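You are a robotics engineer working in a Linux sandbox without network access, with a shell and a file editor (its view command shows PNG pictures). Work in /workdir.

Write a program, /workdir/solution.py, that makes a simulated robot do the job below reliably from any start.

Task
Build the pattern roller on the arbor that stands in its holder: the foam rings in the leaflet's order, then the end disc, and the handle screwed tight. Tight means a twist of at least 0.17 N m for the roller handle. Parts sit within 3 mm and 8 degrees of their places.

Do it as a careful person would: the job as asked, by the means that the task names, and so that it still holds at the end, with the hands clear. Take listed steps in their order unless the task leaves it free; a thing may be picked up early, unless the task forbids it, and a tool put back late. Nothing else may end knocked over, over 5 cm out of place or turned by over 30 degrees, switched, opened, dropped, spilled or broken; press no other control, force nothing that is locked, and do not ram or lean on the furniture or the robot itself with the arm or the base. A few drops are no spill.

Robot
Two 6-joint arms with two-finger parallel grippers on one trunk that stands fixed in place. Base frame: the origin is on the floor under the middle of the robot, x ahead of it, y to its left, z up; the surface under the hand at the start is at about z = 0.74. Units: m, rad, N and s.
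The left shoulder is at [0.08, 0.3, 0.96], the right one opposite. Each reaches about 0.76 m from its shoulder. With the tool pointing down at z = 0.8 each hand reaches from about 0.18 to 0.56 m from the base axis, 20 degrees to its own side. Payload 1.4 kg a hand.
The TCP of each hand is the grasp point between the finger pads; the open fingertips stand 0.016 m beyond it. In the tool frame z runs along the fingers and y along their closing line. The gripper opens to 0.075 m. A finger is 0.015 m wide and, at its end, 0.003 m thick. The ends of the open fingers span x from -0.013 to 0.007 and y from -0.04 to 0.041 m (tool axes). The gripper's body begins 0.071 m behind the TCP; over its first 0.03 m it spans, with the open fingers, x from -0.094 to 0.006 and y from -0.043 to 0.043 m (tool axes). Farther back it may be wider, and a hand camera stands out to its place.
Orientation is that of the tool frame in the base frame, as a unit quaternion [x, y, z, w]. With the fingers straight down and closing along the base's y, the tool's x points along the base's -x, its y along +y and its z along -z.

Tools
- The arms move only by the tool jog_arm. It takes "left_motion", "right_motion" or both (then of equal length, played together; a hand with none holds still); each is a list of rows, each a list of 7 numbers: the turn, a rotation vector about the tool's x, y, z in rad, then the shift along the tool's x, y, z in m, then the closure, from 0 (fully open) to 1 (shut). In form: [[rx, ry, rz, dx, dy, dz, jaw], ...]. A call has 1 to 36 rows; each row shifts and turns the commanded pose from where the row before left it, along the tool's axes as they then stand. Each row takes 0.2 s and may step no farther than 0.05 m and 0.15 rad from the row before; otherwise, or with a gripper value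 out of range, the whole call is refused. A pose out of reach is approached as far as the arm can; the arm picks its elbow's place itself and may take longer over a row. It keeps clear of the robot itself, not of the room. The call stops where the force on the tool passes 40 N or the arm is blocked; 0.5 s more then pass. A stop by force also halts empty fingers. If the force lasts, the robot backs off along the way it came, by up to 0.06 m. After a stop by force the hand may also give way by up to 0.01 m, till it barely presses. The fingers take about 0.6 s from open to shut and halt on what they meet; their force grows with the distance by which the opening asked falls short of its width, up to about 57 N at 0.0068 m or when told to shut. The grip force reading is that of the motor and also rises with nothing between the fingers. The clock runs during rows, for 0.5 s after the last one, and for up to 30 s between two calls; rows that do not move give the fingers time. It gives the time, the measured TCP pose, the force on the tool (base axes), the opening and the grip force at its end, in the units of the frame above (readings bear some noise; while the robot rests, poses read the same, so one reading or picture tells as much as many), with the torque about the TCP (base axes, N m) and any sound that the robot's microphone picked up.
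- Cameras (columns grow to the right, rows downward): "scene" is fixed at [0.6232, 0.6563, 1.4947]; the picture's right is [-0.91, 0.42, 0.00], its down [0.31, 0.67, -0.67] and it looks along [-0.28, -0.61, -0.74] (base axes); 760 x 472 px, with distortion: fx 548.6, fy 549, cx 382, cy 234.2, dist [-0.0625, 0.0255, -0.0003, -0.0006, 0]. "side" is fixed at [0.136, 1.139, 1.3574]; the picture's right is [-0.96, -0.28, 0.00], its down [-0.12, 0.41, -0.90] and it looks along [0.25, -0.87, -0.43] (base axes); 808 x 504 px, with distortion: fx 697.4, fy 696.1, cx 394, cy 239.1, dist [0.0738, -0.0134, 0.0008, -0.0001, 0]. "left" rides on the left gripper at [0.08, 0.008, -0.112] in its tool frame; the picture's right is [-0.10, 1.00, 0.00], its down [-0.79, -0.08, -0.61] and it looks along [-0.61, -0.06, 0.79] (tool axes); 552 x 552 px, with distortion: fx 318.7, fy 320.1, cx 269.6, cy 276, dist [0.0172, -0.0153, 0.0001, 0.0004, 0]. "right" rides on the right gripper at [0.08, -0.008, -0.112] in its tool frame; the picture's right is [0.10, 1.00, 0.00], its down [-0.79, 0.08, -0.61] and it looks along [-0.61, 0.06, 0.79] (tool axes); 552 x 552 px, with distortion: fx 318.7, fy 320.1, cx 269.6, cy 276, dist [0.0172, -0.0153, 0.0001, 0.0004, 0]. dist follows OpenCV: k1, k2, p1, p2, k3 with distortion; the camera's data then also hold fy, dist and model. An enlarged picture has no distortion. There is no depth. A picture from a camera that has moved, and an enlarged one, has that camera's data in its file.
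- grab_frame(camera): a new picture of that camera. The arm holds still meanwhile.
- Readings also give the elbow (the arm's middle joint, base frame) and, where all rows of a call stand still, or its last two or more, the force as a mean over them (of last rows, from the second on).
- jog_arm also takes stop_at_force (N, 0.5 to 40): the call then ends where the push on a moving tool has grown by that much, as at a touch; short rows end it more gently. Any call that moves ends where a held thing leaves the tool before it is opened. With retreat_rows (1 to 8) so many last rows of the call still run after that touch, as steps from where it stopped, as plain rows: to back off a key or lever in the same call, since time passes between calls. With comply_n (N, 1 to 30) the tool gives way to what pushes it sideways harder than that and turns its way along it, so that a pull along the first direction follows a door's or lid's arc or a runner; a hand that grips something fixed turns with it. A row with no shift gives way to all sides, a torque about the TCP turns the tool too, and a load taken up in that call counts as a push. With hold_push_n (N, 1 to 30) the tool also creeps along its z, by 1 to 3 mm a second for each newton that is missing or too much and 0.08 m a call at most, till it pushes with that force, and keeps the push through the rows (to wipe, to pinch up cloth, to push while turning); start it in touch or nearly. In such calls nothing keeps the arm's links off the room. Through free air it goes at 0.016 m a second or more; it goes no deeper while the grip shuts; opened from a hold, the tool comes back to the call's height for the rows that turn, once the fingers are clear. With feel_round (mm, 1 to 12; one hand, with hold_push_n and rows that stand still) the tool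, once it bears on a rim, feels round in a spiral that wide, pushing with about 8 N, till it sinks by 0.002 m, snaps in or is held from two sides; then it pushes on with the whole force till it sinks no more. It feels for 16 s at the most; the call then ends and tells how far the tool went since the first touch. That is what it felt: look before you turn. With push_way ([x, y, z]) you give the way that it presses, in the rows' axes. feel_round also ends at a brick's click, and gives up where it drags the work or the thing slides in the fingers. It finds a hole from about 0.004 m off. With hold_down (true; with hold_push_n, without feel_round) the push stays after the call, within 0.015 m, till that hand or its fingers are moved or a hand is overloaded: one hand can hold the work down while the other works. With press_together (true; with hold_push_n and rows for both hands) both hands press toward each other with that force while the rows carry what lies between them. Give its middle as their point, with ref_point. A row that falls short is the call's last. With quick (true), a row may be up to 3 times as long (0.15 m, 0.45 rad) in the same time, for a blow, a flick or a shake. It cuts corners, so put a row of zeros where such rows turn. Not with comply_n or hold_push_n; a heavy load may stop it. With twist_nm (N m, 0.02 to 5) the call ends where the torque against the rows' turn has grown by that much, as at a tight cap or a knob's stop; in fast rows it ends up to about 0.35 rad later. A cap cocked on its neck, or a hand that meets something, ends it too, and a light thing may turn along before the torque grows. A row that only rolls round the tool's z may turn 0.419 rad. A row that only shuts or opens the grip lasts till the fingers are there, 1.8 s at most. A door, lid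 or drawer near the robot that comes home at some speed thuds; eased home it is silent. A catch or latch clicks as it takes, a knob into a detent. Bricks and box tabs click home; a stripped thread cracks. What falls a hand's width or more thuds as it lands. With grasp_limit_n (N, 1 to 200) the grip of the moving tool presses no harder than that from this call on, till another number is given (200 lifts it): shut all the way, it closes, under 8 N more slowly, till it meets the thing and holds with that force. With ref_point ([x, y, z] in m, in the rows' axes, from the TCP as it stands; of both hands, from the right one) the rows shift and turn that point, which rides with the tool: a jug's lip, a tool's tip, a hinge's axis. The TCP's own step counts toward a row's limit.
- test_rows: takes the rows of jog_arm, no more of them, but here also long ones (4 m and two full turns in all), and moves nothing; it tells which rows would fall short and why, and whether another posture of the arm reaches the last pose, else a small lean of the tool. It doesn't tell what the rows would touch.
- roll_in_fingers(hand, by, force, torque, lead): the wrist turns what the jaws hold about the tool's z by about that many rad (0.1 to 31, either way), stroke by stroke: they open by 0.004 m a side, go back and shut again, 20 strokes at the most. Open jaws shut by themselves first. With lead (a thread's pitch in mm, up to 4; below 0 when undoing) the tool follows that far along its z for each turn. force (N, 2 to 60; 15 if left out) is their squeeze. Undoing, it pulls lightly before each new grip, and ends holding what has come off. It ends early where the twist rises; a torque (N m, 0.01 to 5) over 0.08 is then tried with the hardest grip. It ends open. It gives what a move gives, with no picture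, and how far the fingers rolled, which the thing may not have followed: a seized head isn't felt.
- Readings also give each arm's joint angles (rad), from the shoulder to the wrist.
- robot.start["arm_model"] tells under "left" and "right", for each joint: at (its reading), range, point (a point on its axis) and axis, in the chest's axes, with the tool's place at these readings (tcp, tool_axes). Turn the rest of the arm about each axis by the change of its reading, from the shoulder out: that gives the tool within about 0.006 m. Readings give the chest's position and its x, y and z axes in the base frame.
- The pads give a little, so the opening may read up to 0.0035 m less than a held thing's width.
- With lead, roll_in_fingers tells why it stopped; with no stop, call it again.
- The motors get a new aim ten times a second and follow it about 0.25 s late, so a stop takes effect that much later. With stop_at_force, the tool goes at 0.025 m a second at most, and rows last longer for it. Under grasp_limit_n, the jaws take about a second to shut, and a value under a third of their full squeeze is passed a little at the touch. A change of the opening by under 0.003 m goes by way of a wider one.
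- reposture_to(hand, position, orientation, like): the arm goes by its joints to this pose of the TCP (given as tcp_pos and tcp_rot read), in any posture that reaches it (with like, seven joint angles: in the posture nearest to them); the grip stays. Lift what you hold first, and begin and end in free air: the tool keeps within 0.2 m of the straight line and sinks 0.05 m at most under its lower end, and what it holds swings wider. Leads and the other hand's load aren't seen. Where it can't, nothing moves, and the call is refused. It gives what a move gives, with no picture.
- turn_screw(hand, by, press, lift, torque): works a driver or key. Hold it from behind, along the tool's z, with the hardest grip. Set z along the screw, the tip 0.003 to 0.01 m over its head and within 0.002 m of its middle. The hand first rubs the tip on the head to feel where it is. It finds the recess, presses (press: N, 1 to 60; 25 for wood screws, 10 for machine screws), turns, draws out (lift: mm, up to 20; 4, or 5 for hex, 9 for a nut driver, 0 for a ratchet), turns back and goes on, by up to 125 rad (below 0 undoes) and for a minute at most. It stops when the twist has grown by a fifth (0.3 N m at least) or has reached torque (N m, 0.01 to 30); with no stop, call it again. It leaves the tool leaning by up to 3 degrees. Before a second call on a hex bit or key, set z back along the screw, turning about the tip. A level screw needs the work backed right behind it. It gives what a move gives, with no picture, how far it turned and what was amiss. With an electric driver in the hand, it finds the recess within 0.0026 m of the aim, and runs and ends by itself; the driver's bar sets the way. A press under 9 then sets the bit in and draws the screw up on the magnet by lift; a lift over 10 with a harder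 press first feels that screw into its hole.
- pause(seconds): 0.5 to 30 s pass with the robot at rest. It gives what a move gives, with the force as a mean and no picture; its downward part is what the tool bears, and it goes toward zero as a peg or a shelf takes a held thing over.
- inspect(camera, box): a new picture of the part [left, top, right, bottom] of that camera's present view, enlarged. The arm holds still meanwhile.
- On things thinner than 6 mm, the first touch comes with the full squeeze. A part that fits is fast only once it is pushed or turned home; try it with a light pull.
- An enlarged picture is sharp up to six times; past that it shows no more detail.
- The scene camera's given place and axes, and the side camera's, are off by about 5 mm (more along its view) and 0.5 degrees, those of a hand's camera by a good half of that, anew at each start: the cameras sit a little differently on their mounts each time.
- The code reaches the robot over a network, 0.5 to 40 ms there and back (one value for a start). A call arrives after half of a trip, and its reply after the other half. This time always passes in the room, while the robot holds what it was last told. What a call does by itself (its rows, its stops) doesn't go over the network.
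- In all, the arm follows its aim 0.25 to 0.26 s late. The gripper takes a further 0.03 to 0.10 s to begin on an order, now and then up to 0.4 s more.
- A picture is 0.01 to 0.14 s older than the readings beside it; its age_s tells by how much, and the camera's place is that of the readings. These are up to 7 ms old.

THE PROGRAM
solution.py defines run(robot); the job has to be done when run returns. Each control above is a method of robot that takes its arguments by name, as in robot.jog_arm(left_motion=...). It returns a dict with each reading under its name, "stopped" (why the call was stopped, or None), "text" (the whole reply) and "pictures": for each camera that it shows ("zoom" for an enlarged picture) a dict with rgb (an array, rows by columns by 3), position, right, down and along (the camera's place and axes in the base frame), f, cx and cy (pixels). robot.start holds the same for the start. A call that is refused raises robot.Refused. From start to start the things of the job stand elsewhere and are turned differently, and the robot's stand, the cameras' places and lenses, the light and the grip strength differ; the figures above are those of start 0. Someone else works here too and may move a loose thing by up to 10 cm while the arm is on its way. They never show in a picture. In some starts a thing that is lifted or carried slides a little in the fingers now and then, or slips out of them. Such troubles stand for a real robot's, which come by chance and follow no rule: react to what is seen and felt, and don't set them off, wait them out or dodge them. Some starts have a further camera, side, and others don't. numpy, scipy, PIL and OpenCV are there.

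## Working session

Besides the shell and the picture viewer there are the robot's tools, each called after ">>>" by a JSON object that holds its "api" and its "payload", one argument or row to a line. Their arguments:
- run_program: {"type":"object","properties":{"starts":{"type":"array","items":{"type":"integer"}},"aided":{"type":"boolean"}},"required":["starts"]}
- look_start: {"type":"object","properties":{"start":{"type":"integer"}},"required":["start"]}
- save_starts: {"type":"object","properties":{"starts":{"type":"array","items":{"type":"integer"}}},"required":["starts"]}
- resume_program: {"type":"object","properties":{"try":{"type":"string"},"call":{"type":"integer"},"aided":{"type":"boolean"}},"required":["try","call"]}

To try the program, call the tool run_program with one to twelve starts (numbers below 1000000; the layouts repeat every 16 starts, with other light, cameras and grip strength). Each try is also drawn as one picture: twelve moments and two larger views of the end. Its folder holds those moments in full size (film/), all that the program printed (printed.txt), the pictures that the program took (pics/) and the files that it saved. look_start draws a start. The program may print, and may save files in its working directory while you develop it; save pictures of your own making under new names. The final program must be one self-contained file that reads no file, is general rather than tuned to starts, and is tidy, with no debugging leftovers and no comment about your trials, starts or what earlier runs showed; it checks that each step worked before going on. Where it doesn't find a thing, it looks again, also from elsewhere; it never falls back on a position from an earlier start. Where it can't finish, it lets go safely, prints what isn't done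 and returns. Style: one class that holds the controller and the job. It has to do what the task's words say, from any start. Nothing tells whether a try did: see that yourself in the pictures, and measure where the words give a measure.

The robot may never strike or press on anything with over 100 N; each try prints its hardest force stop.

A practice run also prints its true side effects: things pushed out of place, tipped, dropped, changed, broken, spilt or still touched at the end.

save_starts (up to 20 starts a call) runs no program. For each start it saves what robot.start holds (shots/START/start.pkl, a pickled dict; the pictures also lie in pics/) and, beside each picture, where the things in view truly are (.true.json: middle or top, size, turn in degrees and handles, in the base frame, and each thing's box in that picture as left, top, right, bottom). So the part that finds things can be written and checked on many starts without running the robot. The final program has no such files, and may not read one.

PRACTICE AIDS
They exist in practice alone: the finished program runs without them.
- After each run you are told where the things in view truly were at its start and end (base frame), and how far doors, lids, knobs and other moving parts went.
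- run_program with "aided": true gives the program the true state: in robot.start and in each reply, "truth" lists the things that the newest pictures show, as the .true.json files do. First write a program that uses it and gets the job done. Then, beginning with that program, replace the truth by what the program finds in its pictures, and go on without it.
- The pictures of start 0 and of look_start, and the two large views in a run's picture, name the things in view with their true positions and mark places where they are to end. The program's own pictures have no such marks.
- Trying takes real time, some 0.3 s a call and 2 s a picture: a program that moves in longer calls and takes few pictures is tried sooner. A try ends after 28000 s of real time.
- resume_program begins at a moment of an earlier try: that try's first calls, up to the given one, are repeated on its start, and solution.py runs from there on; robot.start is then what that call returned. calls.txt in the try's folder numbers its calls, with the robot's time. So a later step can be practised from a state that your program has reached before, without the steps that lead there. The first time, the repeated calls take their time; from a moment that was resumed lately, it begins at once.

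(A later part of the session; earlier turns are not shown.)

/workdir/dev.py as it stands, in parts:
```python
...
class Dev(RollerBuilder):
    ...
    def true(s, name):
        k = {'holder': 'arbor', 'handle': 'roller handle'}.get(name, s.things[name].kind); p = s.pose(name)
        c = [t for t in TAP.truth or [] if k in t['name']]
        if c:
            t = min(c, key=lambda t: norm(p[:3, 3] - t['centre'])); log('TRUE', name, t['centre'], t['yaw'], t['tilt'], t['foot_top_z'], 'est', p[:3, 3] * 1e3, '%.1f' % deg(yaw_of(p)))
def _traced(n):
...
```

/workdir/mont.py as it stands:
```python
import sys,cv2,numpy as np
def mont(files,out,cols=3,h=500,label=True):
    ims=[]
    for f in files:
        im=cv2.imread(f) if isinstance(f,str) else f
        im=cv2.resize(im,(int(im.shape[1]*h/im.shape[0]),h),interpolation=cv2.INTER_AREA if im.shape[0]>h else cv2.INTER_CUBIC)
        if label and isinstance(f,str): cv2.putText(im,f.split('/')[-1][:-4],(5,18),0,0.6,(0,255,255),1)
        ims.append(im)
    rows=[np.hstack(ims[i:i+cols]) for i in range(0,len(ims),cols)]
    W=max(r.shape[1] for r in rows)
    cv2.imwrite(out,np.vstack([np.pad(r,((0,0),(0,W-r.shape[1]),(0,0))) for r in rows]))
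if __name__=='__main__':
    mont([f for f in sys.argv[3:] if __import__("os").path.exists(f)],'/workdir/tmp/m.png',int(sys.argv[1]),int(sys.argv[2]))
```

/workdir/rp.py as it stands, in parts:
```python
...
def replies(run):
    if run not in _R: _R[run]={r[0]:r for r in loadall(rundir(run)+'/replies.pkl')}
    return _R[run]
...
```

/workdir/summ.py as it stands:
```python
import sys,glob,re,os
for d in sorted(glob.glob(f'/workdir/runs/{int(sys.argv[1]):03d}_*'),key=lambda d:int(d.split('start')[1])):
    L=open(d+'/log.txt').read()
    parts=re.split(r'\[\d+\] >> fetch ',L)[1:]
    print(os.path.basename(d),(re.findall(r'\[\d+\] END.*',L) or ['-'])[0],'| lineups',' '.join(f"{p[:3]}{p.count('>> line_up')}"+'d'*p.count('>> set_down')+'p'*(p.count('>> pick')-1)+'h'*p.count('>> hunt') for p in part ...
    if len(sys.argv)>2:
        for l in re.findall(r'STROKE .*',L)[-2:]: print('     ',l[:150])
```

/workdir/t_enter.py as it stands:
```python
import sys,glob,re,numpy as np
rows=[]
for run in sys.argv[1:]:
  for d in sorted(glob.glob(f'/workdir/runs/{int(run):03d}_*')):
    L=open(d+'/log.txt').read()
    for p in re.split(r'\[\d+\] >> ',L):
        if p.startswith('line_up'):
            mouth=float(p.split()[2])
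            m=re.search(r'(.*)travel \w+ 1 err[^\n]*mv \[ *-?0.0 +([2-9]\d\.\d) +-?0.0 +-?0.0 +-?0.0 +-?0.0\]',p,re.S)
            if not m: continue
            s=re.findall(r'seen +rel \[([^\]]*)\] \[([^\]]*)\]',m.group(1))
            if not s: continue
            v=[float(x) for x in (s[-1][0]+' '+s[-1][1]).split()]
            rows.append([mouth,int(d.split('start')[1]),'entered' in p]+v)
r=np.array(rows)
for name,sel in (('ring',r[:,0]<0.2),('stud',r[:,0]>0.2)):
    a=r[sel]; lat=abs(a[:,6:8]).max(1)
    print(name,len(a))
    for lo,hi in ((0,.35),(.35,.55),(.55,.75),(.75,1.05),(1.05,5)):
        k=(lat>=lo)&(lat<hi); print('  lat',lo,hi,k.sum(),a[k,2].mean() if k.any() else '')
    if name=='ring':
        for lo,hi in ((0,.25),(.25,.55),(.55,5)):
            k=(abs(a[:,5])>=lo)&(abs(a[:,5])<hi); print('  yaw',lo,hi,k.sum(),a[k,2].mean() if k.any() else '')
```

>>> {"api": "run_program", "payload": {
  "starts": [0,12,15,17,18,19,20,21,22,23,24,25],
  "aided": true
}}

```text
start 0: the program ran to its end; ended at 766 s after 355 calls; force stops 0; side effects: none; picture: runs/016_start0/film.png
truly, at the start (base frame, m): dotted ring middle [0.431, 0.355, 0.748], turned 107.0 degrees; ribbed ring middle [0.311, -0.186, 0.748], turned -170.0 degrees; diamond pattern ring middle [0.407, 0.217, 0.748], turned -142.0 degrees; striped ring middle [0.604, -0.129, 0.748], turned 175.0 degrees; diamond pattern ring middle [0.356, 0.06, 0.748], turned -165.0 degrees; ribbed ring middle [0.332, 0.307, 0.748], turned 166.0 degrees; dotted ring middle [0.522, -0.01, 0.748], turned 173.0 degrees; end disc middle [0.371, -0.04, 0.745], turned -26.0 degrees; roller handle middle [0.484, 0.155, 0.77], turned 119.0 degrees; ball castor middle [0.4, -0.31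, 0.759], turned 90.0 degrees; ball castor middle [0.4, -0.254, 0.759], turned 90.0 degrees; ball castor middle [0.46, -0.282, 0.759], turned 90.0 degrees; ball castor middle [0.4, -0.366, 0.759], turned 90.0 degrees; ball castor middle [0.46, -0.338, 0.759], turned 90.0 degrees; baren sole middle [0.45, -0.5, 0.784], turned -90.0 degrees; roller arbor middle [0.46, 0.1, 0.847], turned -90.0 degrees
truly, at the end (base frame, m): dotted ring middle [0.46, 0.1, 0.915], turned 84.0 degrees; ribbed ring middle [0.46, 0.1, 0.899], turned -94.0 degrees; diamond pattern ring middle [0.46, 0.1, 0.851], turned 178.0 degrees; striped ring middle [0.46, 0.1, 0.867], turned -93.0 degrees; diamond pattern ring middle [0.46, 0.1, 0.883], turned 176.0 degrees; ribbed ring middle [0.46, 0.1, 0.835], turned 179.0 degrees; dotted ring middle [0.46, 0.1, 0.819], turned 179.0 degrees; end disc middle [0.46, 0.1, 0.928], turned -13.0 degrees; roller handle middle [0.46, 0.1, 0.963], turned 167.0 degrees; ball castor middle [0.4, -0.366, 0.759], turned 90.0 degrees; baren sole middle [0.45, -0.5, 0.784], turned -90.0 degrees; bed rest middle [0.455, 0.44, 0.763], turned 0.0 degrees; white spacer block middle [0.455, 0.557, 0.762], turned -90.0 degrees; red clamp block middle [0.455, 0.499, 0.751], turned -90.0 degrees; ball castor middle [0.4, -0.31, 0.759], turned 90.0 degrees; ball castor middle [0.46, -0.338, 0.759], turned 90.0 degrees
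The roller is built and its handle is tight.

start 12: the program ran to its end; ended at 761 s after 338 calls; force stops 0; side effects: none; picture: runs/016_start12/film.png
truly, at the start (base frame, m): dotted ring middle [0.489, 0.117, 0.748], turned 51.0 degrees; ribbed ring middle [0.367, -0.139, 0.748], turned 154.0 degrees; diamond pattern ring middle [0.391, 0.26, 0.748], turned 139.0 degrees; striped ring middle [0.548, -0.262, 0.748], turned 12.0 degrees; diamond pattern ring middle [0.577, -0.182, 0.748], turned -115.0 degrees; ribbed ring middle [0.613, 0.036, 0.748], turned 13.0 degrees; dotted ring middle [0.52, 0.205, 0.748], turned -12.0 degrees; end disc middle [0.435, 0.012, 0.745], turned -141.0 degrees; roller handle middle [0.324, 0.017, 0.77], turned -92.0 degrees; roller arbor middle [0.51, -0.05, 0.847], turned -90.0 degrees; bed rest middle [0.505, 0.29, 0.763], turned 0.0 degrees; red clamp block middle [0.505, 0.349, 0.751], turned -90.0 degrees; white spacer block middle [0.505, 0.407, 0.762], turned -90.0 degrees; hand wheel middle [0.603, 0.323, 0.774], turned -180.0 degrees
truly, at the end (base frame, m): dotted ring middle [0.51, -0.05, 0.819], turned 0.0 degrees; ribbed ring middle [0.51, -0.05, 0.835], turned -180.0 degrees; diamond pattern ring middle [0.51, -0.05, 0.883], turned 87.0 degrees; striped ring middle [0.51, -0.051, 0.867], turned -1.0 degrees; diamond pattern ring middle [0.51, -0.05, 0.851], turned -90.0 degrees; ribbed ring middle [0.51, -0.05, 0.899], turned -4.0 degrees; dotted ring middle [0.51, -0.05, 0.915], turned -96.0 degrees; end disc middle [0.51, -0.05, 0.928], turned -92.0 degrees; roller handle middle [0.51, -0.05, 0.963], turned -120.0 degrees; ball castor middle [0.45, -0.46, 0.759], turned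 90.0 degrees; ball castor middle [0.45, -0.516, 0.759], turned 90.0 degrees; ball castor middle [0.45, -0.404, 0.759], turned 90.0 degrees; ball castor middle [0.51, -0.488, 0.759], turned 90.0 degrees; ball castor middle [0.51, -0.432, 0.759], turned 90.0 degrees; baren sole middle [0.5, -0.65, 0.784], turned -90.0 degrees
The roller is built and its handle is tight.

start 15: the program ran to its end; ended at 738 s after 339 calls; force stops 0; side effects: none; picture: runs/016_start15/film.png
truly, at the start (base frame, m): dotted ring middle [0.451, 0.042, 0.748], turned -52.0 degrees; ribbed ring middle [0.325, 0.05, 0.748], turned -126.0 degrees; diamond pattern ring middle [0.461, 0.419, 0.748], turned -169.0 degrees; striped ring middle [0.468, 0.24, 0.748], turned -156.0 degrees; diamond pattern ring middle [0.543, 0.057, 0.748], turned 61.0 degrees; ribbed ring middle [0.265, 0.213, 0.748], turned 6.0 degrees; dotted ring middle [0.554, 0.243, 0.748], turned 53.0 degrees; end disc middle [0.54, -0.06, 0.745], turned 125.0 degrees; roller handle middle [0.469, -0.041, 0.77], turned 102.0 degrees; ball castor middle [0.4, -0.316, 0.759], turned 90.0 degrees; ball castor middle [0.4, -0.26, 0.759], turned 90.0 degrees; ball castor middle [0.46, -0.288, 0.759], turned 90.0 degrees; ball castor middle [0.46, -0.232, 0.759], turned 90.0 degrees; ball castor middle [0.4, -0.204, 0.759], turned 90.0 degrees; baren sole middle [0.45, -0.45, 0.784], turned -90.0 degrees; roller arbor middle [0.46, 0.15, 0.847], turned -90.0 degrees
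truly, at the end (base frame, m): dotted ring middle [0.46, 0.15, 0.915], turned -5.0 degrees; ribbed ring middle [0.46, 0.15, 0.835], turned -91.0 degrees; diamond pattern ring middle [0.46, 0.15, 0.883], turned 87.0 degrees; striped ring middle [0.46, 0.149, 0.867], turned -92.0 degrees; diamond pattern ring middle [0.46, 0.149, 0.851], turned -1.0 degrees; ribbed ring middle [0.46, 0.15, 0.899], turned 86.0 degrees; dotted ring middle [0.46, 0.15, 0.819], turned 0.0 degrees; end disc middle [0.46, 0.15, 0.928], turned 121.0 degrees; roller handle middle [0.46, 0.15, 0.963], turned 122.0 degrees; baren sole middle [0.45, -0.45, 0.784], turned -90.0 degrees; bed rest middle [0.455, 0.49, 0.763], turned 0.0 degrees; ball castor middle [0.4, -0.316, 0.759], turned 90.0 degrees; red clamp block middle [0.455, 0.549, 0.751], turned -90.0 degrees; white spacer block middle [0.455, 0.607, 0.762], turned -90.0 degrees; ball castor middle [0.4, -0.26, 0.759], turned 90.0 degrees; ball castor middle [0.46, -0.288, 0.759], turned 90.0 degrees
The roller is built and its handle is tight.

start 17: the program ran to its end; ended at 802 s after 366 calls; force stops 0; side effects: none; picture: runs/016_start17/film.png
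truly, at the start (base frame, m): dotted ring middle [0.374, 0.075, 0.748], turned 83.0 degrees; ribbed ring middle [0.393, -0.055, 0.748], turned -120.0 degrees; diamond pattern ring middle [0.564, 0.139, 0.748], turned -59.0 degrees; striped ring middle [0.29, 0.297, 0.748], turned -145.0 degrees; diamond pattern ring middle [0.379, 0.271, 0.748], turned -161.0 degrees; ribbed ring middle [0.482, 0.288, 0.748], turned -5.0 degrees; dotted ring middle [0.358, 0.184, 0.748], turned 13.0 degrees; end disc middle [0.479, 0.406, 0.745], turned -172.0 degrees; roller handle middle [0.532, 0.223, 0.77], turned -50.0 degrees; ball castor middle [0.4, -0.316, 0.759], turned 90.0 degrees; ball castor middle [0.4, -0.26, 0.759], turned 90.0 degrees; ball castor middle [0.46, -0.288, 0.759], turned 90.0 degrees; ball castor middle [0.46, -0.232, 0.759], turned 90.0 degrees; ball castor middle [0.4, -0.204, 0.759], turned 90.0 degrees; baren sole middle [0.45, -0.45, 0.784], turned -90.0 degrees; roller arbor middle [0.46, 0.15, 0.847], turned -90.0 degrees
truly, at the end (base frame, m): dotted ring middle [0.46, 0.15, 0.819], turned 90.0 degrees; ribbed ring middle [0.46, 0.15, 0.835], turned -89.0 degrees; diamond pattern ring middle [0.46, 0.15, 0.883], turned -92.0 degrees; striped ring middle [0.461, 0.15, 0.867], turned -91.0 degrees; diamond pattern ring middle [0.46, 0.15, 0.851], turned -179.0 degrees; ribbed ring middle [0.46, 0.15, 0.899], turned -4.0 degrees; dotted ring middle [0.46, 0.15, 0.915], turned -5.0 degrees; end disc middle [0.461, 0.15, 0.928], turned 145.0 degrees; roller handle middle [0.46, 0.15, 0.963], turned 15.0 degrees; baren sole middle [0.45, -0.45, 0.784], turned -90.0 degrees; ball castor middle [0.4, -0.316, 0.759], turned 90.0 degrees; ball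 castor middle [0.4, -0.26, 0.759], turned 90.0 degrees; ball castor middle [0.46, -0.288, 0.759], turned 90.0 degrees; ball castor middle [0.4, -0.204, 0.759], turned 90.0 degrees; ball castor middle [0.46, -0.232, 0.759], turned 90.0 degrees; white spacer block middle [0.455, 0.607, 0.762], turned -90.0 degrees
The roller is built and its handle is tight.

start 18: the program ran to its end; ended at 825 s after 362 calls; force stops 0; side effects: none; picture: runs/016_start18/film.png
truly, at the start (base frame, m): dotted ring middle [0.6, -0.126, 0.748], turned -56.0 degrees; ribbed ring middle [0.496, -0.26, 0.748], turned 24.0 degrees; diamond pattern ring middle [0.373, 0.114, 0.748], turned -179.0 degrees; striped ring middle [0.46, -0.095, 0.748], turned -25.0 degrees; diamond pattern ring middle [0.589, -0.039, 0.748], turned -144.0 degrees; ribbed ring middle [0.393, 0.012, 0.748], turned -173.0 degrees; dotted ring middle [0.266, -0.091, 0.748], turned -81.0 degrees; end disc middle [0.342, -0.08, 0.745], turned -16.0 degrees; roller handle middle [0.495, -0.189, 0.77], turned -33.0 degrees; bed rest middle [0.455, 0.34, 0.763], turned 0.0 degrees; roller arbor middle [0.46, 0.0, 0.847], turned -90.0 degrees; red clamp block middle [0.455, 0.399, 0.751], turned -90.0 degrees; white spacer block middle [0.455, 0.457, 0.762], turned -90.0 degrees; ball castor middle [0.4, -0.354, 0.759], turned 90.0 degrees; hand wheel middle [0.553, 0.373, 0.774], turned -180.0 degrees; black saddle block middle [0.455, 0.515, 0.752], turned -90.0 degrees
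truly, at the end (base frame, m): dotted ring middle [0.46, 0.001, 0.819], turned -90.0 degrees; ribbed ring middle [0.46, 0.0, 0.835], turned -1.0 degrees; diamond pattern ring middle [0.46, 0.001, 0.851], turned -179.0 degrees; striped ring middle [0.46, 0.001, 0.867], turned -90.0 degrees; diamond pattern ring middle [0.46, 0.0, 0.883], turned -91.0 degrees; ribbed ring middle [0.46, 0.0, 0.899], turned 177.0 degrees; dotted ring middle [0.46, 0.001, 0.915], turned -4.0 degrees; end disc middle [0.46, 0.001, 0.928], turned -26.0 degrees; roller handle middle [0.46, 0.0, 0.963], turned 5.0 degrees; white spacer block middle [0.455, 0.457, 0.762], turned -90.0 degrees; black saddle block middle [0.455, 0.515, 0.752], turned -90.0 degrees; red clamp block middle [0.455, 0.399, 0.751], turned -90.0 degrees; ball castor middle [0.4, -0.466, 0.759], turned 90.0 degrees; bed rest middle [0.455, 0.34, 0.763], turned 0.0 degrees; ball castor middle [0.4, -0.41, 0.759], turned 90.0 degrees; baren sole middle [0.45, -0.6, 0.784], turned -90.0 degrees
Trouble: the handle is not seen on the stud
The roller is built and its handle is tight.

start 19: the program ran to its end; ended at 856 s after 392 calls; force stops 0; side effects: none; picture: runs/016_start19/film.png
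truly, at the start (base frame, m): dotted ring middle [0.363, 0.109, 0.748], turned 106.0 degrees; ribbed ring middle [0.639, -0.015, 0.748], turned -41.0 degrees; diamond pattern ring middle [0.31, 0.396, 0.748], turned -7.0 degrees; striped ring middle [0.692, 0.084, 0.748], turned -58.0 degrees; diamond pattern ring middle [0.434, 0.08, 0.748], turned -6.0 degrees; ribbed ring middle [0.568, 0.223, 0.748], turned 162.0 degrees; dotted ring middle [0.485, 0.409, 0.748], turned 156.0 degrees; end disc middle [0.684, 0.268, 0.745], turned 103.0 degrees; roller handle middle [0.527, 0.016, 0.77], turned 137.0 degrees; ball castor middle [0.45, -0.316, 0.759], turned 90.0 degrees; ball castor middle [0.45, -0.26, 0.759], turned 90.0 degrees; ball castor middle [0.45, -0.204, 0.759], turned 90.0 degrees; ball castor middle [0.51, -0.288, 0.759], turned 90.0 degrees; ball castor middle [0.51, -0.232, 0.759], turned 90.0 degrees; baren sole middle [0.5, -0.45, 0.784], turned -90.0 degrees; roller arbor middle [0.51, 0.15, 0.847], turned -90.0 degrees
truly, at the end (base frame, m): dotted ring middle [0.51, 0.15, 0.819], turned 91.0 degrees; ribbed ring middle [0.51, 0.15, 0.899], turned -3.0 degrees; diamond pattern ring middle [0.51, 0.15, 0.851], turned -90.0 degrees; striped ring middle [0.509, 0.15, 0.867], turned -91.0 degrees; diamond pattern ring middle [0.509, 0.15, 0.883], turned -2.0 degrees; ribbed ring middle [0.509, 0.15, 0.835], turned 90.0 degrees; dotted ring middle [0.51, 0.15, 0.915], turned 86.0 degrees; end disc middle [0.51, 0.15, 0.928], turned 81.0 degrees; roller handle middle [0.51, 0.15, 0.963], turned 132.0 degrees; bed rest middle [0.505, 0.49, 0.763], turned 0.0 degrees; ball castor middle [0.45, -0.316, 0.759], turned 90.0 degrees; red clamp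 block middle [0.505, 0.549, 0.751], turned -90.0 degrees; baren sole middle [0.5, -0.45, 0.784], turned -90.0 degrees; white spacer block middle [0.505, 0.607, 0.762], turned -90.0 degrees; ball castor middle [0.45, -0.26, 0.759], turned 90.0 degrees; ball castor middle [0.51, -0.288, 0.759], turned 90.0 degrees
Trouble: the ribbed ring 1 is not seen in the right hand
The roller is built and its handle is tight.

start 20: the program ran to its end; ended at 334 s after 172 calls; force stops 0; side effects: none; picture: runs/016_start20/film.png
truly, at the start (base frame, m): dotted ring middle [0.549, 0.361, 0.748], turned -112.0 degrees; ribbed ring middle [0.276, -0.171, 0.748], turned 163.0 degrees; diamond pattern ring middle [0.196, 0.212, 0.748], turned -44.0 degrees; striped ring middle [0.381, 0.048, 0.748], turned -137.0 degrees; diamond pattern ring middle [0.58, -0.177, 0.748], turned 94.0 degrees; ribbed ring middle [0.315, 0.324, 0.748], turned -39.0 degrees; dotted ring middle [0.292, 0.169, 0.748], turned -155.0 degrees; end disc middle [0.529, 0.236, 0.745], turned -48.0 degrees; roller handle middle [0.449, 0.045, 0.77], turned 20.0 degrees; ball castor middle [0.4, -0.31, 0.759], turned 90.0 degrees; ball castor middle [0.4, -0.254, 0.759], turned 90.0 degrees; ball castor middle [0.46, -0.282, 0.759], turned 90.0 degrees; ball castor middle [0.4, -0.366, 0.759], turned 90.0 degrees; ball castor middle [0.46, -0.338, 0.759], turned 90.0 degrees; baren sole middle [0.45, -0.5, 0.784], turned -90.0 degrees; roller arbor middle [0.46, 0.1, 0.847], turned -90.0 degrees
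truly, at the end (base frame, m): dotted ring middle [0.549, 0.361, 0.748], turned -112.0 degrees; ribbed ring middle [0.46, 0.1, 0.835], turned 180.0 degrees; diamond pattern ring middle [0.151, 0.244, 0.748], turned -46.0 degrees; striped ring middle [0.46, 0.1, 0.867], turned 180.0 degrees; diamond pattern ring middle [0.46, 0.1, 0.851], turned 180.0 degrees; ribbed ring middle [0.315, 0.324, 0.748], turned -39.0 degrees; dotted ring middle [0.46, 0.1, 0.819], turned -90.0 degrees; end disc middle [0.529, 0.236, 0.745], turned -48.0 degrees; roller handle middle [0.449, 0.045, 0.77], turned 20.0 degrees; bed rest middle [0.455, 0.44, 0.763], turned 0.0 degrees; red clamp block middle [0.455, 0.499, 0.751], turned -90.0 degrees; white spacer block middle [0.455, 0.557, 0.762], turned -90.0 degrees; black saddle block middle [0.455, 0.615, 0.752], turned -90.0 degrees; baren sole middle [0.45, -0.5, 0.784], turned -90.0 degrees; hand wheel middle [0.553, 0.473, 0.774], turned -180.0 degrees; ball castor middle [0.4, -0.366, 0.759], turned 90.0 degrees
Trouble: the diamond ring 1 was not found
Trouble: the diamond ring 1 was not found
Trouble: the diamond ring 1 was not found
Trouble: the diamond ring 1 was not found
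Trouble: the diamond ring 1 was not found
Not done: putting on the diamond part, putting on the ribbed part, putting on the dotted part, putting on the disc part, putting on the handle part, tightening the handle

start 21: the program ran to its end; ended at 854 s after 400 calls; force stops 0; side effects: none; picture: runs/016_start21/film.png
truly, at the start (base frame, m): dotted ring middle [0.369, -0.09, 0.748], turned 106.0 degrees; ribbed ring middle [0.533, 0.041, 0.748], turned -180.0 degrees; diamond pattern ring middle [0.471, 0.158, 0.748], turned -65.0 degrees; striped ring middle [0.574, -0.205, 0.748], turned 26.0 degrees; diamond pattern ring middle [0.241, -0.043, 0.748], turned -166.0 degrees; ribbed ring middle [0.392, 0.207, 0.748], turned 155.0 degrees; dotted ring middle [0.512, 0.268, 0.748], turned 152.0 degrees; end disc middle [0.485, -0.046, 0.745], turned 14.0 degrees; roller handle middle [0.552, -0.023, 0.77], turned -88.0 degrees; roller arbor middle [0.46, 0.05, 0.847], turned -90.0 degrees; ball castor middle [0.4, -0.304, 0.759], turned 90.0 degrees; bed rest middle [0.455, 0.39, 0.763], turned 0.0 degrees; ball castor middle [0.4, -0.36, 0.759], turned 90.0 degrees; ball castor middle [0.46, -0.332, 0.759], turned 90.0 degrees; red clamp block middle [0.455, 0.449, 0.751], turned -90.0 degrees; ball castor middle [0.4, -0.416, 0.759], turned 90.0 degrees
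truly, at the end (base frame, m): dotted ring middle [0.46, 0.05, 0.915], turned 85.0 degrees; ribbed ring middle [0.46, 0.05, 0.835], turned -180.0 degrees; diamond pattern ring middle [0.46, 0.05, 0.851], turned -90.0 degrees; striped ring middle [0.461, 0.05, 0.867], turned 89.0 degrees; diamond pattern ring middle [0.46, 0.05, 0.883], turned 88.0 degrees; ribbed ring middle [0.46, 0.05, 0.899], turned 87.0 degrees; dotted ring middle [0.46, 0.05, 0.819], turned 90.0 degrees; end disc middle [0.46, 0.051, 0.928], turned -16.0 degrees; roller handle middle [0.46, 0.05, 0.963], turned -55.0 degrees; white spacer block middle [0.455, 0.507, 0.762], turned -90.0 degrees; red clamp block middle [0.455, 0.449, 0.751], turned -90.0 degrees; bed rest middle [0.455, 0.39, 0.763], turned 0.0 degrees; black saddle block middle [0.455, 0.565, 0.752], turned -90.0 degrees; hand wheel middle [0.553, 0.423, 0.774], turned -180.0 degrees; thumb nut middle [0.55, 0.503, 0.747], turned 90.0 degrees; thumb nut middle [0.55, 0.565, 0.747], turned 90.0 degrees
Trouble: the handle is not seen on the stud
The roller is built and its handle is tight.

start 22: the program ran to its end; ended at 904 s after 360 calls; force stops 0; side effects: none; picture: runs/016_start22/film.png
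truly, at the start (base frame, m): dotted ring middle [0.257, -0.229, 0.748], turned -62.0 degrees; ribbed ring middle [0.584, -0.266, 0.748], turned 152.0 degrees; diamond pattern ring middle [0.564, 0.02, 0.748], turned 30.0 degrees; striped ring middle [0.602, -0.062, 0.748], turned -137.0 degrees; diamond pattern ring middle [0.263, -0.316, 0.748], turned 137.0 degrees; ribbed ring middle [0.245, 0.07, 0.748], turned 153.0 degrees; dotted ring middle [0.425, -0.175, 0.748], turned 150.0 degrees; end disc middle [0.363, -0.283, 0.745], turned 115.0 degrees; roller handle middle [0.355, -0.039, 0.77], turned -103.0 degrees; bed rest middle [0.455, 0.29, 0.763], turned 0.0 degrees; red clamp block middle [0.455, 0.349, 0.751], turned -90.0 degrees; ball castor middle [0.4, -0.404, 0.759], turned 90.0 degrees; white spacer block middle [0.455, 0.407, 0.762], turned -90.0 degrees; ball castor middle [0.4, -0.46, 0.759], turned 90.0 degrees; hand wheel middle [0.553, 0.323, 0.774], turned -180.0 degrees; black saddle block middle [0.455, 0.465, 0.752], turned -90.0 degrees
truly, at the end (base frame, m): dotted ring middle [0.46, -0.05, 0.915], turned -4.0 degrees; ribbed ring middle [0.46, -0.05, 0.835], turned -179.0 degrees; diamond pattern ring middle [0.46, -0.05, 0.851], turned 0.0 degrees; striped ring middle [0.46, -0.05, 0.867], turned 179.0 degrees; diamond pattern ring middle [0.46, -0.05, 0.883], turned -92.0 degrees; ribbed ring middle [0.46, -0.05, 0.899], turned -3.0 degrees; dotted ring middle [0.46, -0.05, 0.819], turned -179.0 degrees; end disc middle [0.461, -0.05, 0.928], turned 138.0 degrees; roller handle middle [0.46, -0.05, 0.963], turned -48.0 degrees; ball castor middle [0.4, -0.46, 0.759], turned 90.0 degrees; ball castor middle [0.4, -0.516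, 0.759], turned 90.0 degrees; ball castor middle [0.4, -0.404, 0.759], turned 90.0 degrees; ball castor middle [0.46, -0.488, 0.759], turned 90.0 degrees; ball castor middle [0.46, -0.432, 0.759], turned 90.0 degrees; white spacer block middle [0.455, 0.407, 0.762], turned -90.0 degrees; black saddle block middle [0.455, 0.465, 0.752], turned -90.0 degrees
The roller is built and its handle is tight.

start 23: the program ran to its end; ended at 782 s after 358 calls; force stops 0; side effects: none; picture: runs/016_start23/film.png
truly, at the start (base frame, m): dotted ring middle [0.478, -0.126, 0.748], turned 144.0 degrees; ribbed ring middle [0.584, -0.181, 0.748], turned -24.0 degrees; diamond pattern ring middle [0.583, 0.114, 0.748], turned 171.0 degrees; striped ring middle [0.564, -0.042, 0.748], turned 157.0 degrees; diamond pattern ring middle [0.477, -0.281, 0.748], turned 18.0 degrees; ribbed ring middle [0.53, 0.217, 0.748], turned -84.0 degrees; dotted ring middle [0.371, 0.141, 0.748], turned -66.0 degrees; end disc middle [0.344, -0.054, 0.745], turned -82.0 degrees; roller handle middle [0.318, -0.113, 0.77], turned 171.0 degrees; ball castor middle [0.4, -0.46, 0.759], turned 90.0 degrees; ball castor middle [0.4, -0.516, 0.759], turned 90.0 degrees; ball castor middle [0.4, -0.404, 0.759], turned 90.0 degrees; roller arbor middle [0.46, -0.05, 0.847], turned -90.0 degrees; ball castor middle [0.46, -0.488, 0.759], turned 90.0 degrees; ball castor middle [0.46, -0.432, 0.759], turned 90.0 degrees; baren sole middle [0.45, -0.65, 0.784], turned -90.0 degrees
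truly, at the end (base frame, m): dotted ring middle [0.46, -0.05, 0.915], turned 85.0 degrees; ribbed ring middle [0.46, -0.05, 0.835], turned -1.0 degrees; diamond pattern ring middle [0.46, -0.05, 0.883], turned 177.0 degrees; striped ring middle [0.46, -0.05, 0.867], turned 178.0 degrees; diamond pattern ring middle [0.46, -0.05, 0.851], turned 88.0 degrees; ribbed ring middle [0.46, -0.05, 0.899], turned 176.0 degrees; dotted ring middle [0.46, -0.051, 0.819], turned -90.0 degrees; end disc middle [0.46, -0.05, 0.928], turned -140.0 degrees; roller handle middle [0.46, -0.05, 0.963], turned 114.0 degrees; ball castor middle [0.4, -0.46, 0.759], turned 90.0 degrees; ball castor middle [0.4, -0.516, 0.759], turned 90.0 degrees; ball castor middle [0.4, -0.404, 0.759], turned 90.0 degrees; ball castor middle [0.46, -0.488, 0.759], turned 90.0 degrees; white spacer block middle [0.455, 0.407, 0.762], turned -90.0 degrees; ball castor middle [0.46, -0.432, 0.759], turned 90.0 degrees; black saddle block middle [0.455, 0.465, 0.752], turned -90.0 degrees
The roller is built and its handle is tight.

start 24: the program ran to its end; ended at 809 s after 357 calls; force stops 0; side effects: none; picture: runs/016_start24/film.png
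truly, at the start (base frame, m): dotted ring middle [0.486, 0.309, 0.748], turned 8.0 degrees; ribbed ring middle [0.496, 0.179, 0.748], turned -111.0 degrees; diamond pattern ring middle [0.376, 0.029, 0.748], turned -76.0 degrees; striped ring middle [0.621, -0.085, 0.748], turned 74.0 degrees; diamond pattern ring middle [0.342, 0.152, 0.748], turned -34.0 degrees; ribbed ring middle [0.396, 0.285, 0.748], turned 36.0 degrees; dotted ring middle [0.495, -0.106, 0.748], turned -21.0 degrees; end disc middle [0.36, -0.161, 0.745], turned 15.0 degrees; roller handle middle [0.631, 0.002, 0.77], turned -118.0 degrees; ball castor middle [0.45, -0.304, 0.759], turned 90.0 degrees; ball castor middle [0.45, -0.36, 0.759], turned 90.0 degrees; ball castor middle [0.51, -0.332, 0.759], turned 90.0 degrees; ball castor middle [0.45, -0.416, 0.759], turned 90.0 degrees; ball castor middle [0.51, -0.388, 0.759], turned 90.0 degrees; baren sole middle [0.5, -0.55, 0.784], turned -90.0 degrees; roller arbor middle [0.51, 0.05, 0.847], turned -90.0 degrees
truly, at the end (base frame, m): dotted ring middle [0.51, 0.05, 0.915], turned -5.0 degrees; ribbed ring middle [0.51, 0.05, 0.899], turned -94.0 degrees; diamond pattern ring middle [0.51, 0.05, 0.851], turned -93.0 degrees; striped ring middle [0.51, 0.05, 0.867], turned 87.0 degrees; diamond pattern ring middle [0.51, 0.05, 0.883], turned -3.0 degrees; ribbed ring middle [0.51, 0.05, 0.835], turned -2.0 degrees; dotted ring middle [0.51, 0.05, 0.819], turned -1.0 degrees; end disc middle [0.51, 0.05, 0.928], turned 41.0 degrees; roller handle middle [0.51, 0.05, 0.963], turned -130.0 degrees; ball castor middle [0.45, -0.416, 0.759], turned 90.0 degrees; ball castor middle [0.45, -0.36, 0.759], turned 90.0 degrees; baren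 sole middle [0.5, -0.55, 0.784], turned -90.0 degrees; ball castor middle [0.45, -0.304, 0.759], turned 90.0 degrees; ball castor middle [0.51, -0.388, 0.759], turned 90.0 degrees; ball castor middle [0.51, -0.332, 0.759], turned 90.0 degrees; white spacer block middle [0.505, 0.507, 0.762], turned -90.0 degrees
The roller is built and its handle is tight.

start 25: the program ran to its end; ended at 821 s after 368 calls; force stops 0; side effects: none; picture: runs/016_start25/film.png
truly, at the start (base frame, m): dotted ring middle [0.539, 0.149, 0.748], turned 5.0 degrees; ribbed ring middle [0.599, 0.068, 0.748], turned 12.0 degrees; diamond pattern ring middle [0.59, 0.245, 0.748], turned -106.0 degrees; striped ring middle [0.584, -0.024, 0.748], turned 41.0 degrees; diamond pattern ring middle [0.485, -0.193, 0.748], turned -83.0 degrees; ribbed ring middle [0.368, 0.267, 0.748], turned 106.0 degrees; dotted ring middle [0.444, -0.027, 0.748], turned -13.0 degrees; end disc middle [0.706, -0.145, 0.745], turned -54.0 degrees; roller handle middle [0.401, -0.145, 0.77], turned 119.0 degrees; ball castor middle [0.45, -0.416, 0.759], turned 90.0 degrees; ball castor middle [0.45, -0.36, 0.759], turned 90.0 degrees; ball castor middle [0.45, -0.304, 0.759], turned 90.0 degrees; white spacer block middle [0.505, 0.507, 0.762], turned -90.0 degrees; baren sole middle [0.5, -0.55, 0.784], turned -90.0 degrees; bed rest middle [0.505, 0.39, 0.763], turned 0.0 degrees; red clamp block middle [0.505, 0.449, 0.751], turned -90.0 degrees
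truly, at the end (base frame, m): dotted ring middle [0.51, 0.05, 0.819], turned 0.0 degrees; ribbed ring middle [0.51, 0.05, 0.899], turned -4.0 degrees; diamond pattern ring middle [0.51, 0.05, 0.851], turned -90.0 degrees; striped ring middle [0.51, 0.05, 0.867], turned -1.0 degrees; diamond pattern ring middle [0.511, 0.05, 0.883], turned -2.0 degrees; ribbed ring middle [0.51, 0.05, 0.835], turned 90.0 degrees; dotted ring middle [0.51, 0.05, 0.915], turned -94.0 degrees; end disc middle [0.51, 0.051, 0.928], turned -35.0 degrees; roller handle middle [0.51, 0.05, 0.963], turned 122.0 degrees; ball castor middle [0.45, -0.416, 0.759], turned 90.0 degrees; ball castor middle [0.45, -0.36, 0.759], turned 90.0 degrees; white spacer block middle [0.505, 0.507, 0.762], turned -90.0 degrees; baren sole middle [0.5, -0.55, 0.784], turned -90.0 degrees; red clamp block middle [0.505, 0.449, 0.751], turned -90.0 degrees; bed rest middle [0.505, 0.39, 0.763], turned 0.0 degrees; ball castor middle [0.45, -0.304, 0.759], turned 90.0 degrees
The roller is built and its handle is tight.
```

```bash
cd /workdir; python3 summ.py 16 | cut -c1-200; python3 t_enter.py 16; grep -H -E '!! (screw|pick|mount)|anchor' runs/016_start*/log.txt | cut -c1-120; cat > t_moves.py <<'E'
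from rp import *
import re
# moves of loose things not near a hand, and in-hand slides, from the truth
run=int(sys.argv[1])
for d in sorted(glob.glob(f'runs/{run:03d}_*'),key=lambda d:int(d.split('start')[1])):
    st=int(d.split('start')[1]); R=replies((run,st)); seen=[]; out=[]
    for n in sorted(R):
        r=R[n][3]
        if isinstance(r,str): continue
        for t in r.get('truth') or []:
            if ('ring' in t['name'] or 'end disc' in t['name'] or 'roller handle' in t['name']) and t['foot_top_z'][0]<0.7415:
                c=np.array(t['centre'][:2])
                if not any(k==t['name'] and norm(c-p)<0.012 for k,p in seen):
                    seen.append((t['name'],c))
                    if n>16 or len(seen)>9: out.append(f"[{n} t={r.get('t')}] {t['name'][:8]} {c*1e3} tilt {t['tilt']}")
    print(st,out)
E
python3 t_moves.py 16
```

```text
016_start0 [355] END 206 MB t=765.6 real=1124 cpu=104 | lineups dot1 rib1 dia1 str1 dia1 rib1 dot1 dis1 han1
016_start12 [338] END 213 MB t=760.9 real=1180 cpu=120 | lineups dot1 rib1 dia1 str1 dia1 rib1 dot1 dis1 han1
016_start15 [339] END 205 MB t=737.9 real=1126 cpu=121 | lineups dot1 rib1 dia1 str2 dia1 rib1 dot1 dis1 han1
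016_start17 [366] END 206 MB t=802.1 real=1204 cpu=121 | lineups dot1 rib1 dia2 str1 dia1 rib1 dot1 dis1 han1
016_start18 [362] END 216 MB t=824.8 real=1214 cpu=128 | lineups dot1 rib1 dia1 str1 dia1 rib1 dot1 dis1 han1dp
016_start19 [392] END 210 MB t=856.4 real=1241 cpu=138 | lineups dot1 rib1 dia1 str1p dia1 rib0dph rib2 dot1 dis1 han1
016_start20 [172] END 218 MB t=334.3 real=674 cpu=129 | lineups dot1 rib2 dia1 str1 dia0h dia0h dia0h dia0h dia0h
016_start21 [400] END 217 MB t=853.9 real=1239 cpu=143 | lineups dot1 rib1p dia1 str1 dia1 rib1h dot1 dis1 han1
016_start22 [360] END 220 MB t=903.7 real=1406 cpu=305 | lineups dot1 rib1 dia1 str1 dia1 rib1 dot1 dis1 han1h
016_start23 [358] END 219 MB t=782.0 real=1218 cpu=133 | lineups dot1 rib1 dia1 str1 dia1 rib1 dot1 dis2 han1
016_start24 [357] END 216 MB t=809.4 real=1204 cpu=122 | lineups dot1 rib1 dia1 str1 dia1p rib1 dot1 dis1 han1dp
016_start25 [368] END 207 MB t=821.4 real=1264 cpu=123 | lineups dot1 rib1 dia1 str1 dia1 rib1 dot1 dis1 han1
ring 29
  lat 0 0.35 6 1.0
  lat 0.35 0.55 4 1.0
  lat 0.55 0.75 7 1.0
  lat 0.75 1.05 9 0.8888888888888888
  lat 1.05 5 3 1.0
  yaw 0 0.25 22 0.9545454545454546
  yaw 0.25 0.55 6 1.0
  yaw 0.55 5 1 1.0
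stud 23
  lat 0 0.35 12 0.9166666666666666
  lat 0.35 0.55 10 1.0
  lat 0.55 0.75 0 
  lat 0.75 1.05 1 1.0
  lat 1.05 5 0 
runs/016_start0/log.txt:[117] >> anchor left t=261.2 real=360 cpu=58
runs/016_start12/log.txt:[195] >> anchor right t=403.5 real=638 cpu=96
runs/016_start12/log.txt:[231] >> anchor right t=464.8 real=706 cpu=106
runs/016_start18/log.txt:[263] !! screw the handle is not seen on the stud
runs/016_start19/log.txt:[80] >> anchor left t=180.7 real=309 cpu=49
runs/016_start19/log.txt:[170] !! pick the ribbed ring 1 is not seen in the right hand
runs/016_start19/log.txt:[231] >> anchor left t=477.5 real=706 cpu=110
runs/016_start21/log.txt:[153] >> anchor left t=342.4 real=549 cpu=91
runs/016_start21/log.txt:[305] !! screw the handle is not seen on the stud
runs/016_start22/log.txt:[207] >> anchor right t=544.1 real=999 cpu=274
runs/016_start24/log.txt:[222] >> anchor right t=459.8 real=681 cpu=102
runs/016_start25/log.txt:[11] >> anchor left t=49.0 real=86 cpu=22
runs/016_start25/log.txt:[35] >> anchor left t=90.8 real=153 cpu=30
runs/016_start25/log.txt:[75] >> anchor left t=162.8 real=248 cpu=44
0 []
12 []
15 []
17 []
18 ['[214 t=450.1] roller h [ 433.0 -158.0] tilt 1']
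19 ['[155 t=319.1] ribbed r [707.0 -54.0] tilt 0', '[177 t=374.8] ribbed r [441.0 -54.0] tilt 0']
20 ['[117 t=270.2] diamond  [151.0 244.0] tilt 0']
21 ['[36 t=93.3] ribbed r [346.0 264.0] tilt 0']
22 []
23 []
24 ['[103 t=231.1] diamond  [294.0  82.0] tilt 0', '[218 t=449.3] roller h [433.0 -86.0] tilt 1']
25 []
```

```bash
cd /workdir && ./lg 16 20 100 150 'travel|moved|obs .*True|>> park' | cut -c1-110 | head -50; ./lg 16 18 256 268 'travel|moved' | cut -c1-110; ./lg 16 21 300 308 'travel|moved' | cut -c1-110; ./lg 16 19 160 176 'travel|moved|obs .*(holder|finger)' | cut -c1-110; python3 mont.py 4 390 runs/016_start18/dbg/0263*handle* runs/016_start21/dbg/0305*handle* runs/016_start19/dbg/0170*
```

```text
[101] >> mount left
[101] >> bring left
[105] seen rel [-0.2 0.0 0.1] [ 0.0 0.2 230.4] F [0.6, -0.5, -2.6] [-0.01, -0.03, -0.01] w 0.0463 15.2
[106] >> line_up left 0.182 4.71238898038469 (0.025, 0.0011, 0.0025)
[110] seen rel [-0.6 0.1 0.0] [ -1.0 -0.4 186.9] F [1.6, -1.7, -0.1] [-0.04, 0.0, 0.0] w 0.0463 15.1
[112] entered rel [ 2.2 -1.3 0.0] [ 0.3 1.7 163.0] F [0.4, -0.1, -0.2] [0.02, -0.01, 0.0] w 0.0463 15.7
[112] TRUE striped ring 1 [0.459, 0.101, 0.911] 180.0 3 [0.902, 0.921] est [457.3 101.9 902.7] 0.1
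[113] let_go rel [-0.2 -0.0 0.2] [ 0.3 -0.1 134.1] F [-0.6, -0.5, -0.8] [0.01, 0.0, 0.03] w 0.0463 15.5
[114] TRUE striped ring 1 [0.46, 0.1, 0.867] 180.0 0 [0.859, 0.875] est [459.1 102.0 873.7] 0.2
[116] >> fetch diamond
[116] >> pick cost=3.64 name=diamond ring 1 hand=left heading=0.04 tilt=-0.21 direct=False
[118] obs left diamond ring 1: False m0.07 c0.00 o2.1 s1.00
[120] obs left diamond ring 1: False m0.06 c0.00 o0.9 s1.00
[121] >> hunt ['diamond ring 1']
[123] search scene diamond ring 1 False 
[124] search scene diamond ring 1 False 
[125] search scene diamond ring 1 False 
[126] search scene diamond ring 1 False 
[127] search side diamond ring 1 False 
[128] search side diamond ring 1 False 
[129] search side diamond ring 1 False 
[130] search side diamond ring 1 False 
[130] >> vantage left 0.3
[130] >> vantage left 0.3
[130] >> vantage left 0.3
[130] >> vantage left 0.3
[130] >> vantage right 0.3
[130] >> vantage right 0.3
[130] >> vantage right 0.3
[130] >> vantage left 0.3
[130] >> vantage left 0.3
[130] >> vantage left 0.3
[130] >> vantage left 0.3
[130] >> vantage right 0.3
[130] >> vantage right 0.3
[130] >> vantage right 0.3
[130] >> vantage right 0.3
[130] !! fetch the diamond ring 1 was not found
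[130] >> free_hands
[132] >> check_arbor
[132] >> vantage left 0.25
[132] >> fetch diamond
[132] >> hunt ['diamond ring 1']
[133] search scene diamond ring 1 False 
[134] search scene diamond ring 1 False 
[135] search scene diamond ring 1 False 
[136] search scene diamond ring 1 False 
[137] search side diamond ring 1 False 
[138] search side diamond ring 1 False 
[139] search side diamond ring 1 False 
[257] obs left dotted ring 2: None m0.30 c1.00 o11.7 s0.23
[257] obs left disc: True m0.87 c0.33 o0.6 s0.54
[257] obs left handle: True m0.80 c0.34 o0.2 s1.00
[257] GAP 4.85 [-0.0 0.1 0.0] [ -0.1 -0.1 197.8]
[257] TRUE handle [0.46, 0.0, 0.968] -35.0 0 [0.938, 0.998] est [458.8 1.8 937.5] 25.4
[260] STROKE -5 -> -101 0.03 [-6.1, 2.0, 0.8] 0.0236
[263] obs left dotted ring 2: True m0.55 c0.83 o33.2 s0.30
[263] obs left disc: False m0.85 c0.48 o188.4 s0.80
[263] obs left handle: False m0.68 c0.23 o157.2 s1.00
[263] obs left handle: False m0.62 c0.23 o90.3 s1.00
[263] !! screw the handle is not seen on the stud
[263] >> free_hands
[266] >> check_arbor
[266] >> park right
[266] >> screw
[266] STROKES [ 41.0 28.3 -101.7]
[266] >> park right
[268] obs left dotted ring 2: None m0.29 c1.00 o2.4 s0.20
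[268] obs left disc: True m0.88 c0.27 o0.7 s0.49
[268] obs left handle: True m0.76 c0.28 o0.4 s1.00
[268] GAP 4.79 [-0.3 0.3 0.0] [ 0.2 0.1 197.7]
[268] TRUE handle [0.46, 0.0, 0.967] -131.0 0 [0.937, 0.997] est [458.7 2.1 937.5] -71.1
[301] obs left handle: True m0.66 c0.33 o0.0 s0.89
[301] entered rel [-0.1 -0.1 -0.0] [ -1.4 -1.0 198.1] F [-3.5, 2.0, -2.7] [-0.05, -0.05, 0.03] w 0.0232 38.5
[301] TRUE handle [0.462, 0.049, 0.968] -31.0 1 [0.938, 0.998] est [457.0 50.9 937.7] 89.4
[302] let_go rel [-0.1 0.3 0.0] [ -0.8 0.0 197.6] F [-3.4, 2.0, -1.2] [-0.1, -0.03, 0.11] w 0.0232 38.6
[303] TRUE handle [0.46, 0.05, 0.968] -89.0 0 [0.938, 0.998] est [456.0 51.4 937.3] 30.4
[303] >> screw
[303] STROKES [ 34.0 33.0 -97.0]
[305] obs left dotted ring 2: True m0.44 c1.00 o22.4 s0.31
[305] obs left disc: False m0.86 c0.17 o121.6 s0.80
[305] obs left handle: False m0.68 c0.36 o72.1 s1.00
[305] obs left handle: False m0.68 c0.36 o42.3 s1.00
[305] !! screw the handle is not seen on the stud
[305] >> free_hands
[308] >> check_arbor
[308] >> park right
[308] >> screw
[308] STROKES [ 34.0 33.0 -97.0]
[308] >> park right
[160] obs scene dotted ring 2: True m0.91 c1.00 o1.3 s1.00
[160] obs scene disc: True m0.88 c1.00 o0.9 s0.91
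[160] obs scene handle: True m0.59 c1.00 o7.9 s0.91
[160] search scene ribbed ring 1 False 
[161] obs scene handle: True m0.56 c1.00 o2.2 s1.00
[161] search scene ribbed ring 1 False 
[162] obs scene disc: True m0.97 c1.00 o0.1 s0.10
[162] obs scene handle: True m0.59 c1.00 o3.7 s1.00
[162] search scene ribbed ring 1 True [701.4 -61.1 740.0]
[162] >> pick cost=3.10 name=ribbed ring 1 hand=right heading=0.36 tilt=0.87 direct=False
[162] >> park left
[164] obs right ribbed ring 1: True m0.79 c1.00 o0.6 s0.69
[166] obs right ribbed ring 1: True m0.81 c0.99 o2.5 s0.69
[170] obs right ribbed ring 1: False m0.36 c1.00 o1.8 s0.66
[170] !! pick the ribbed ring 1 is not seen in the right hand
[170] !! fetch the ribbed ring 1 is not seen in the right hand
[170] >> free_hands
[172] >> set_down right
[174] obs right dotted ring 2: True m0.60 c1.00 o2.2 s0.53
[174] obs right disc: True m0.51 c1.00 o3.0 s1.00
[174] obs right handle: True m0.55 c1.00 o1.8 s0.41
```

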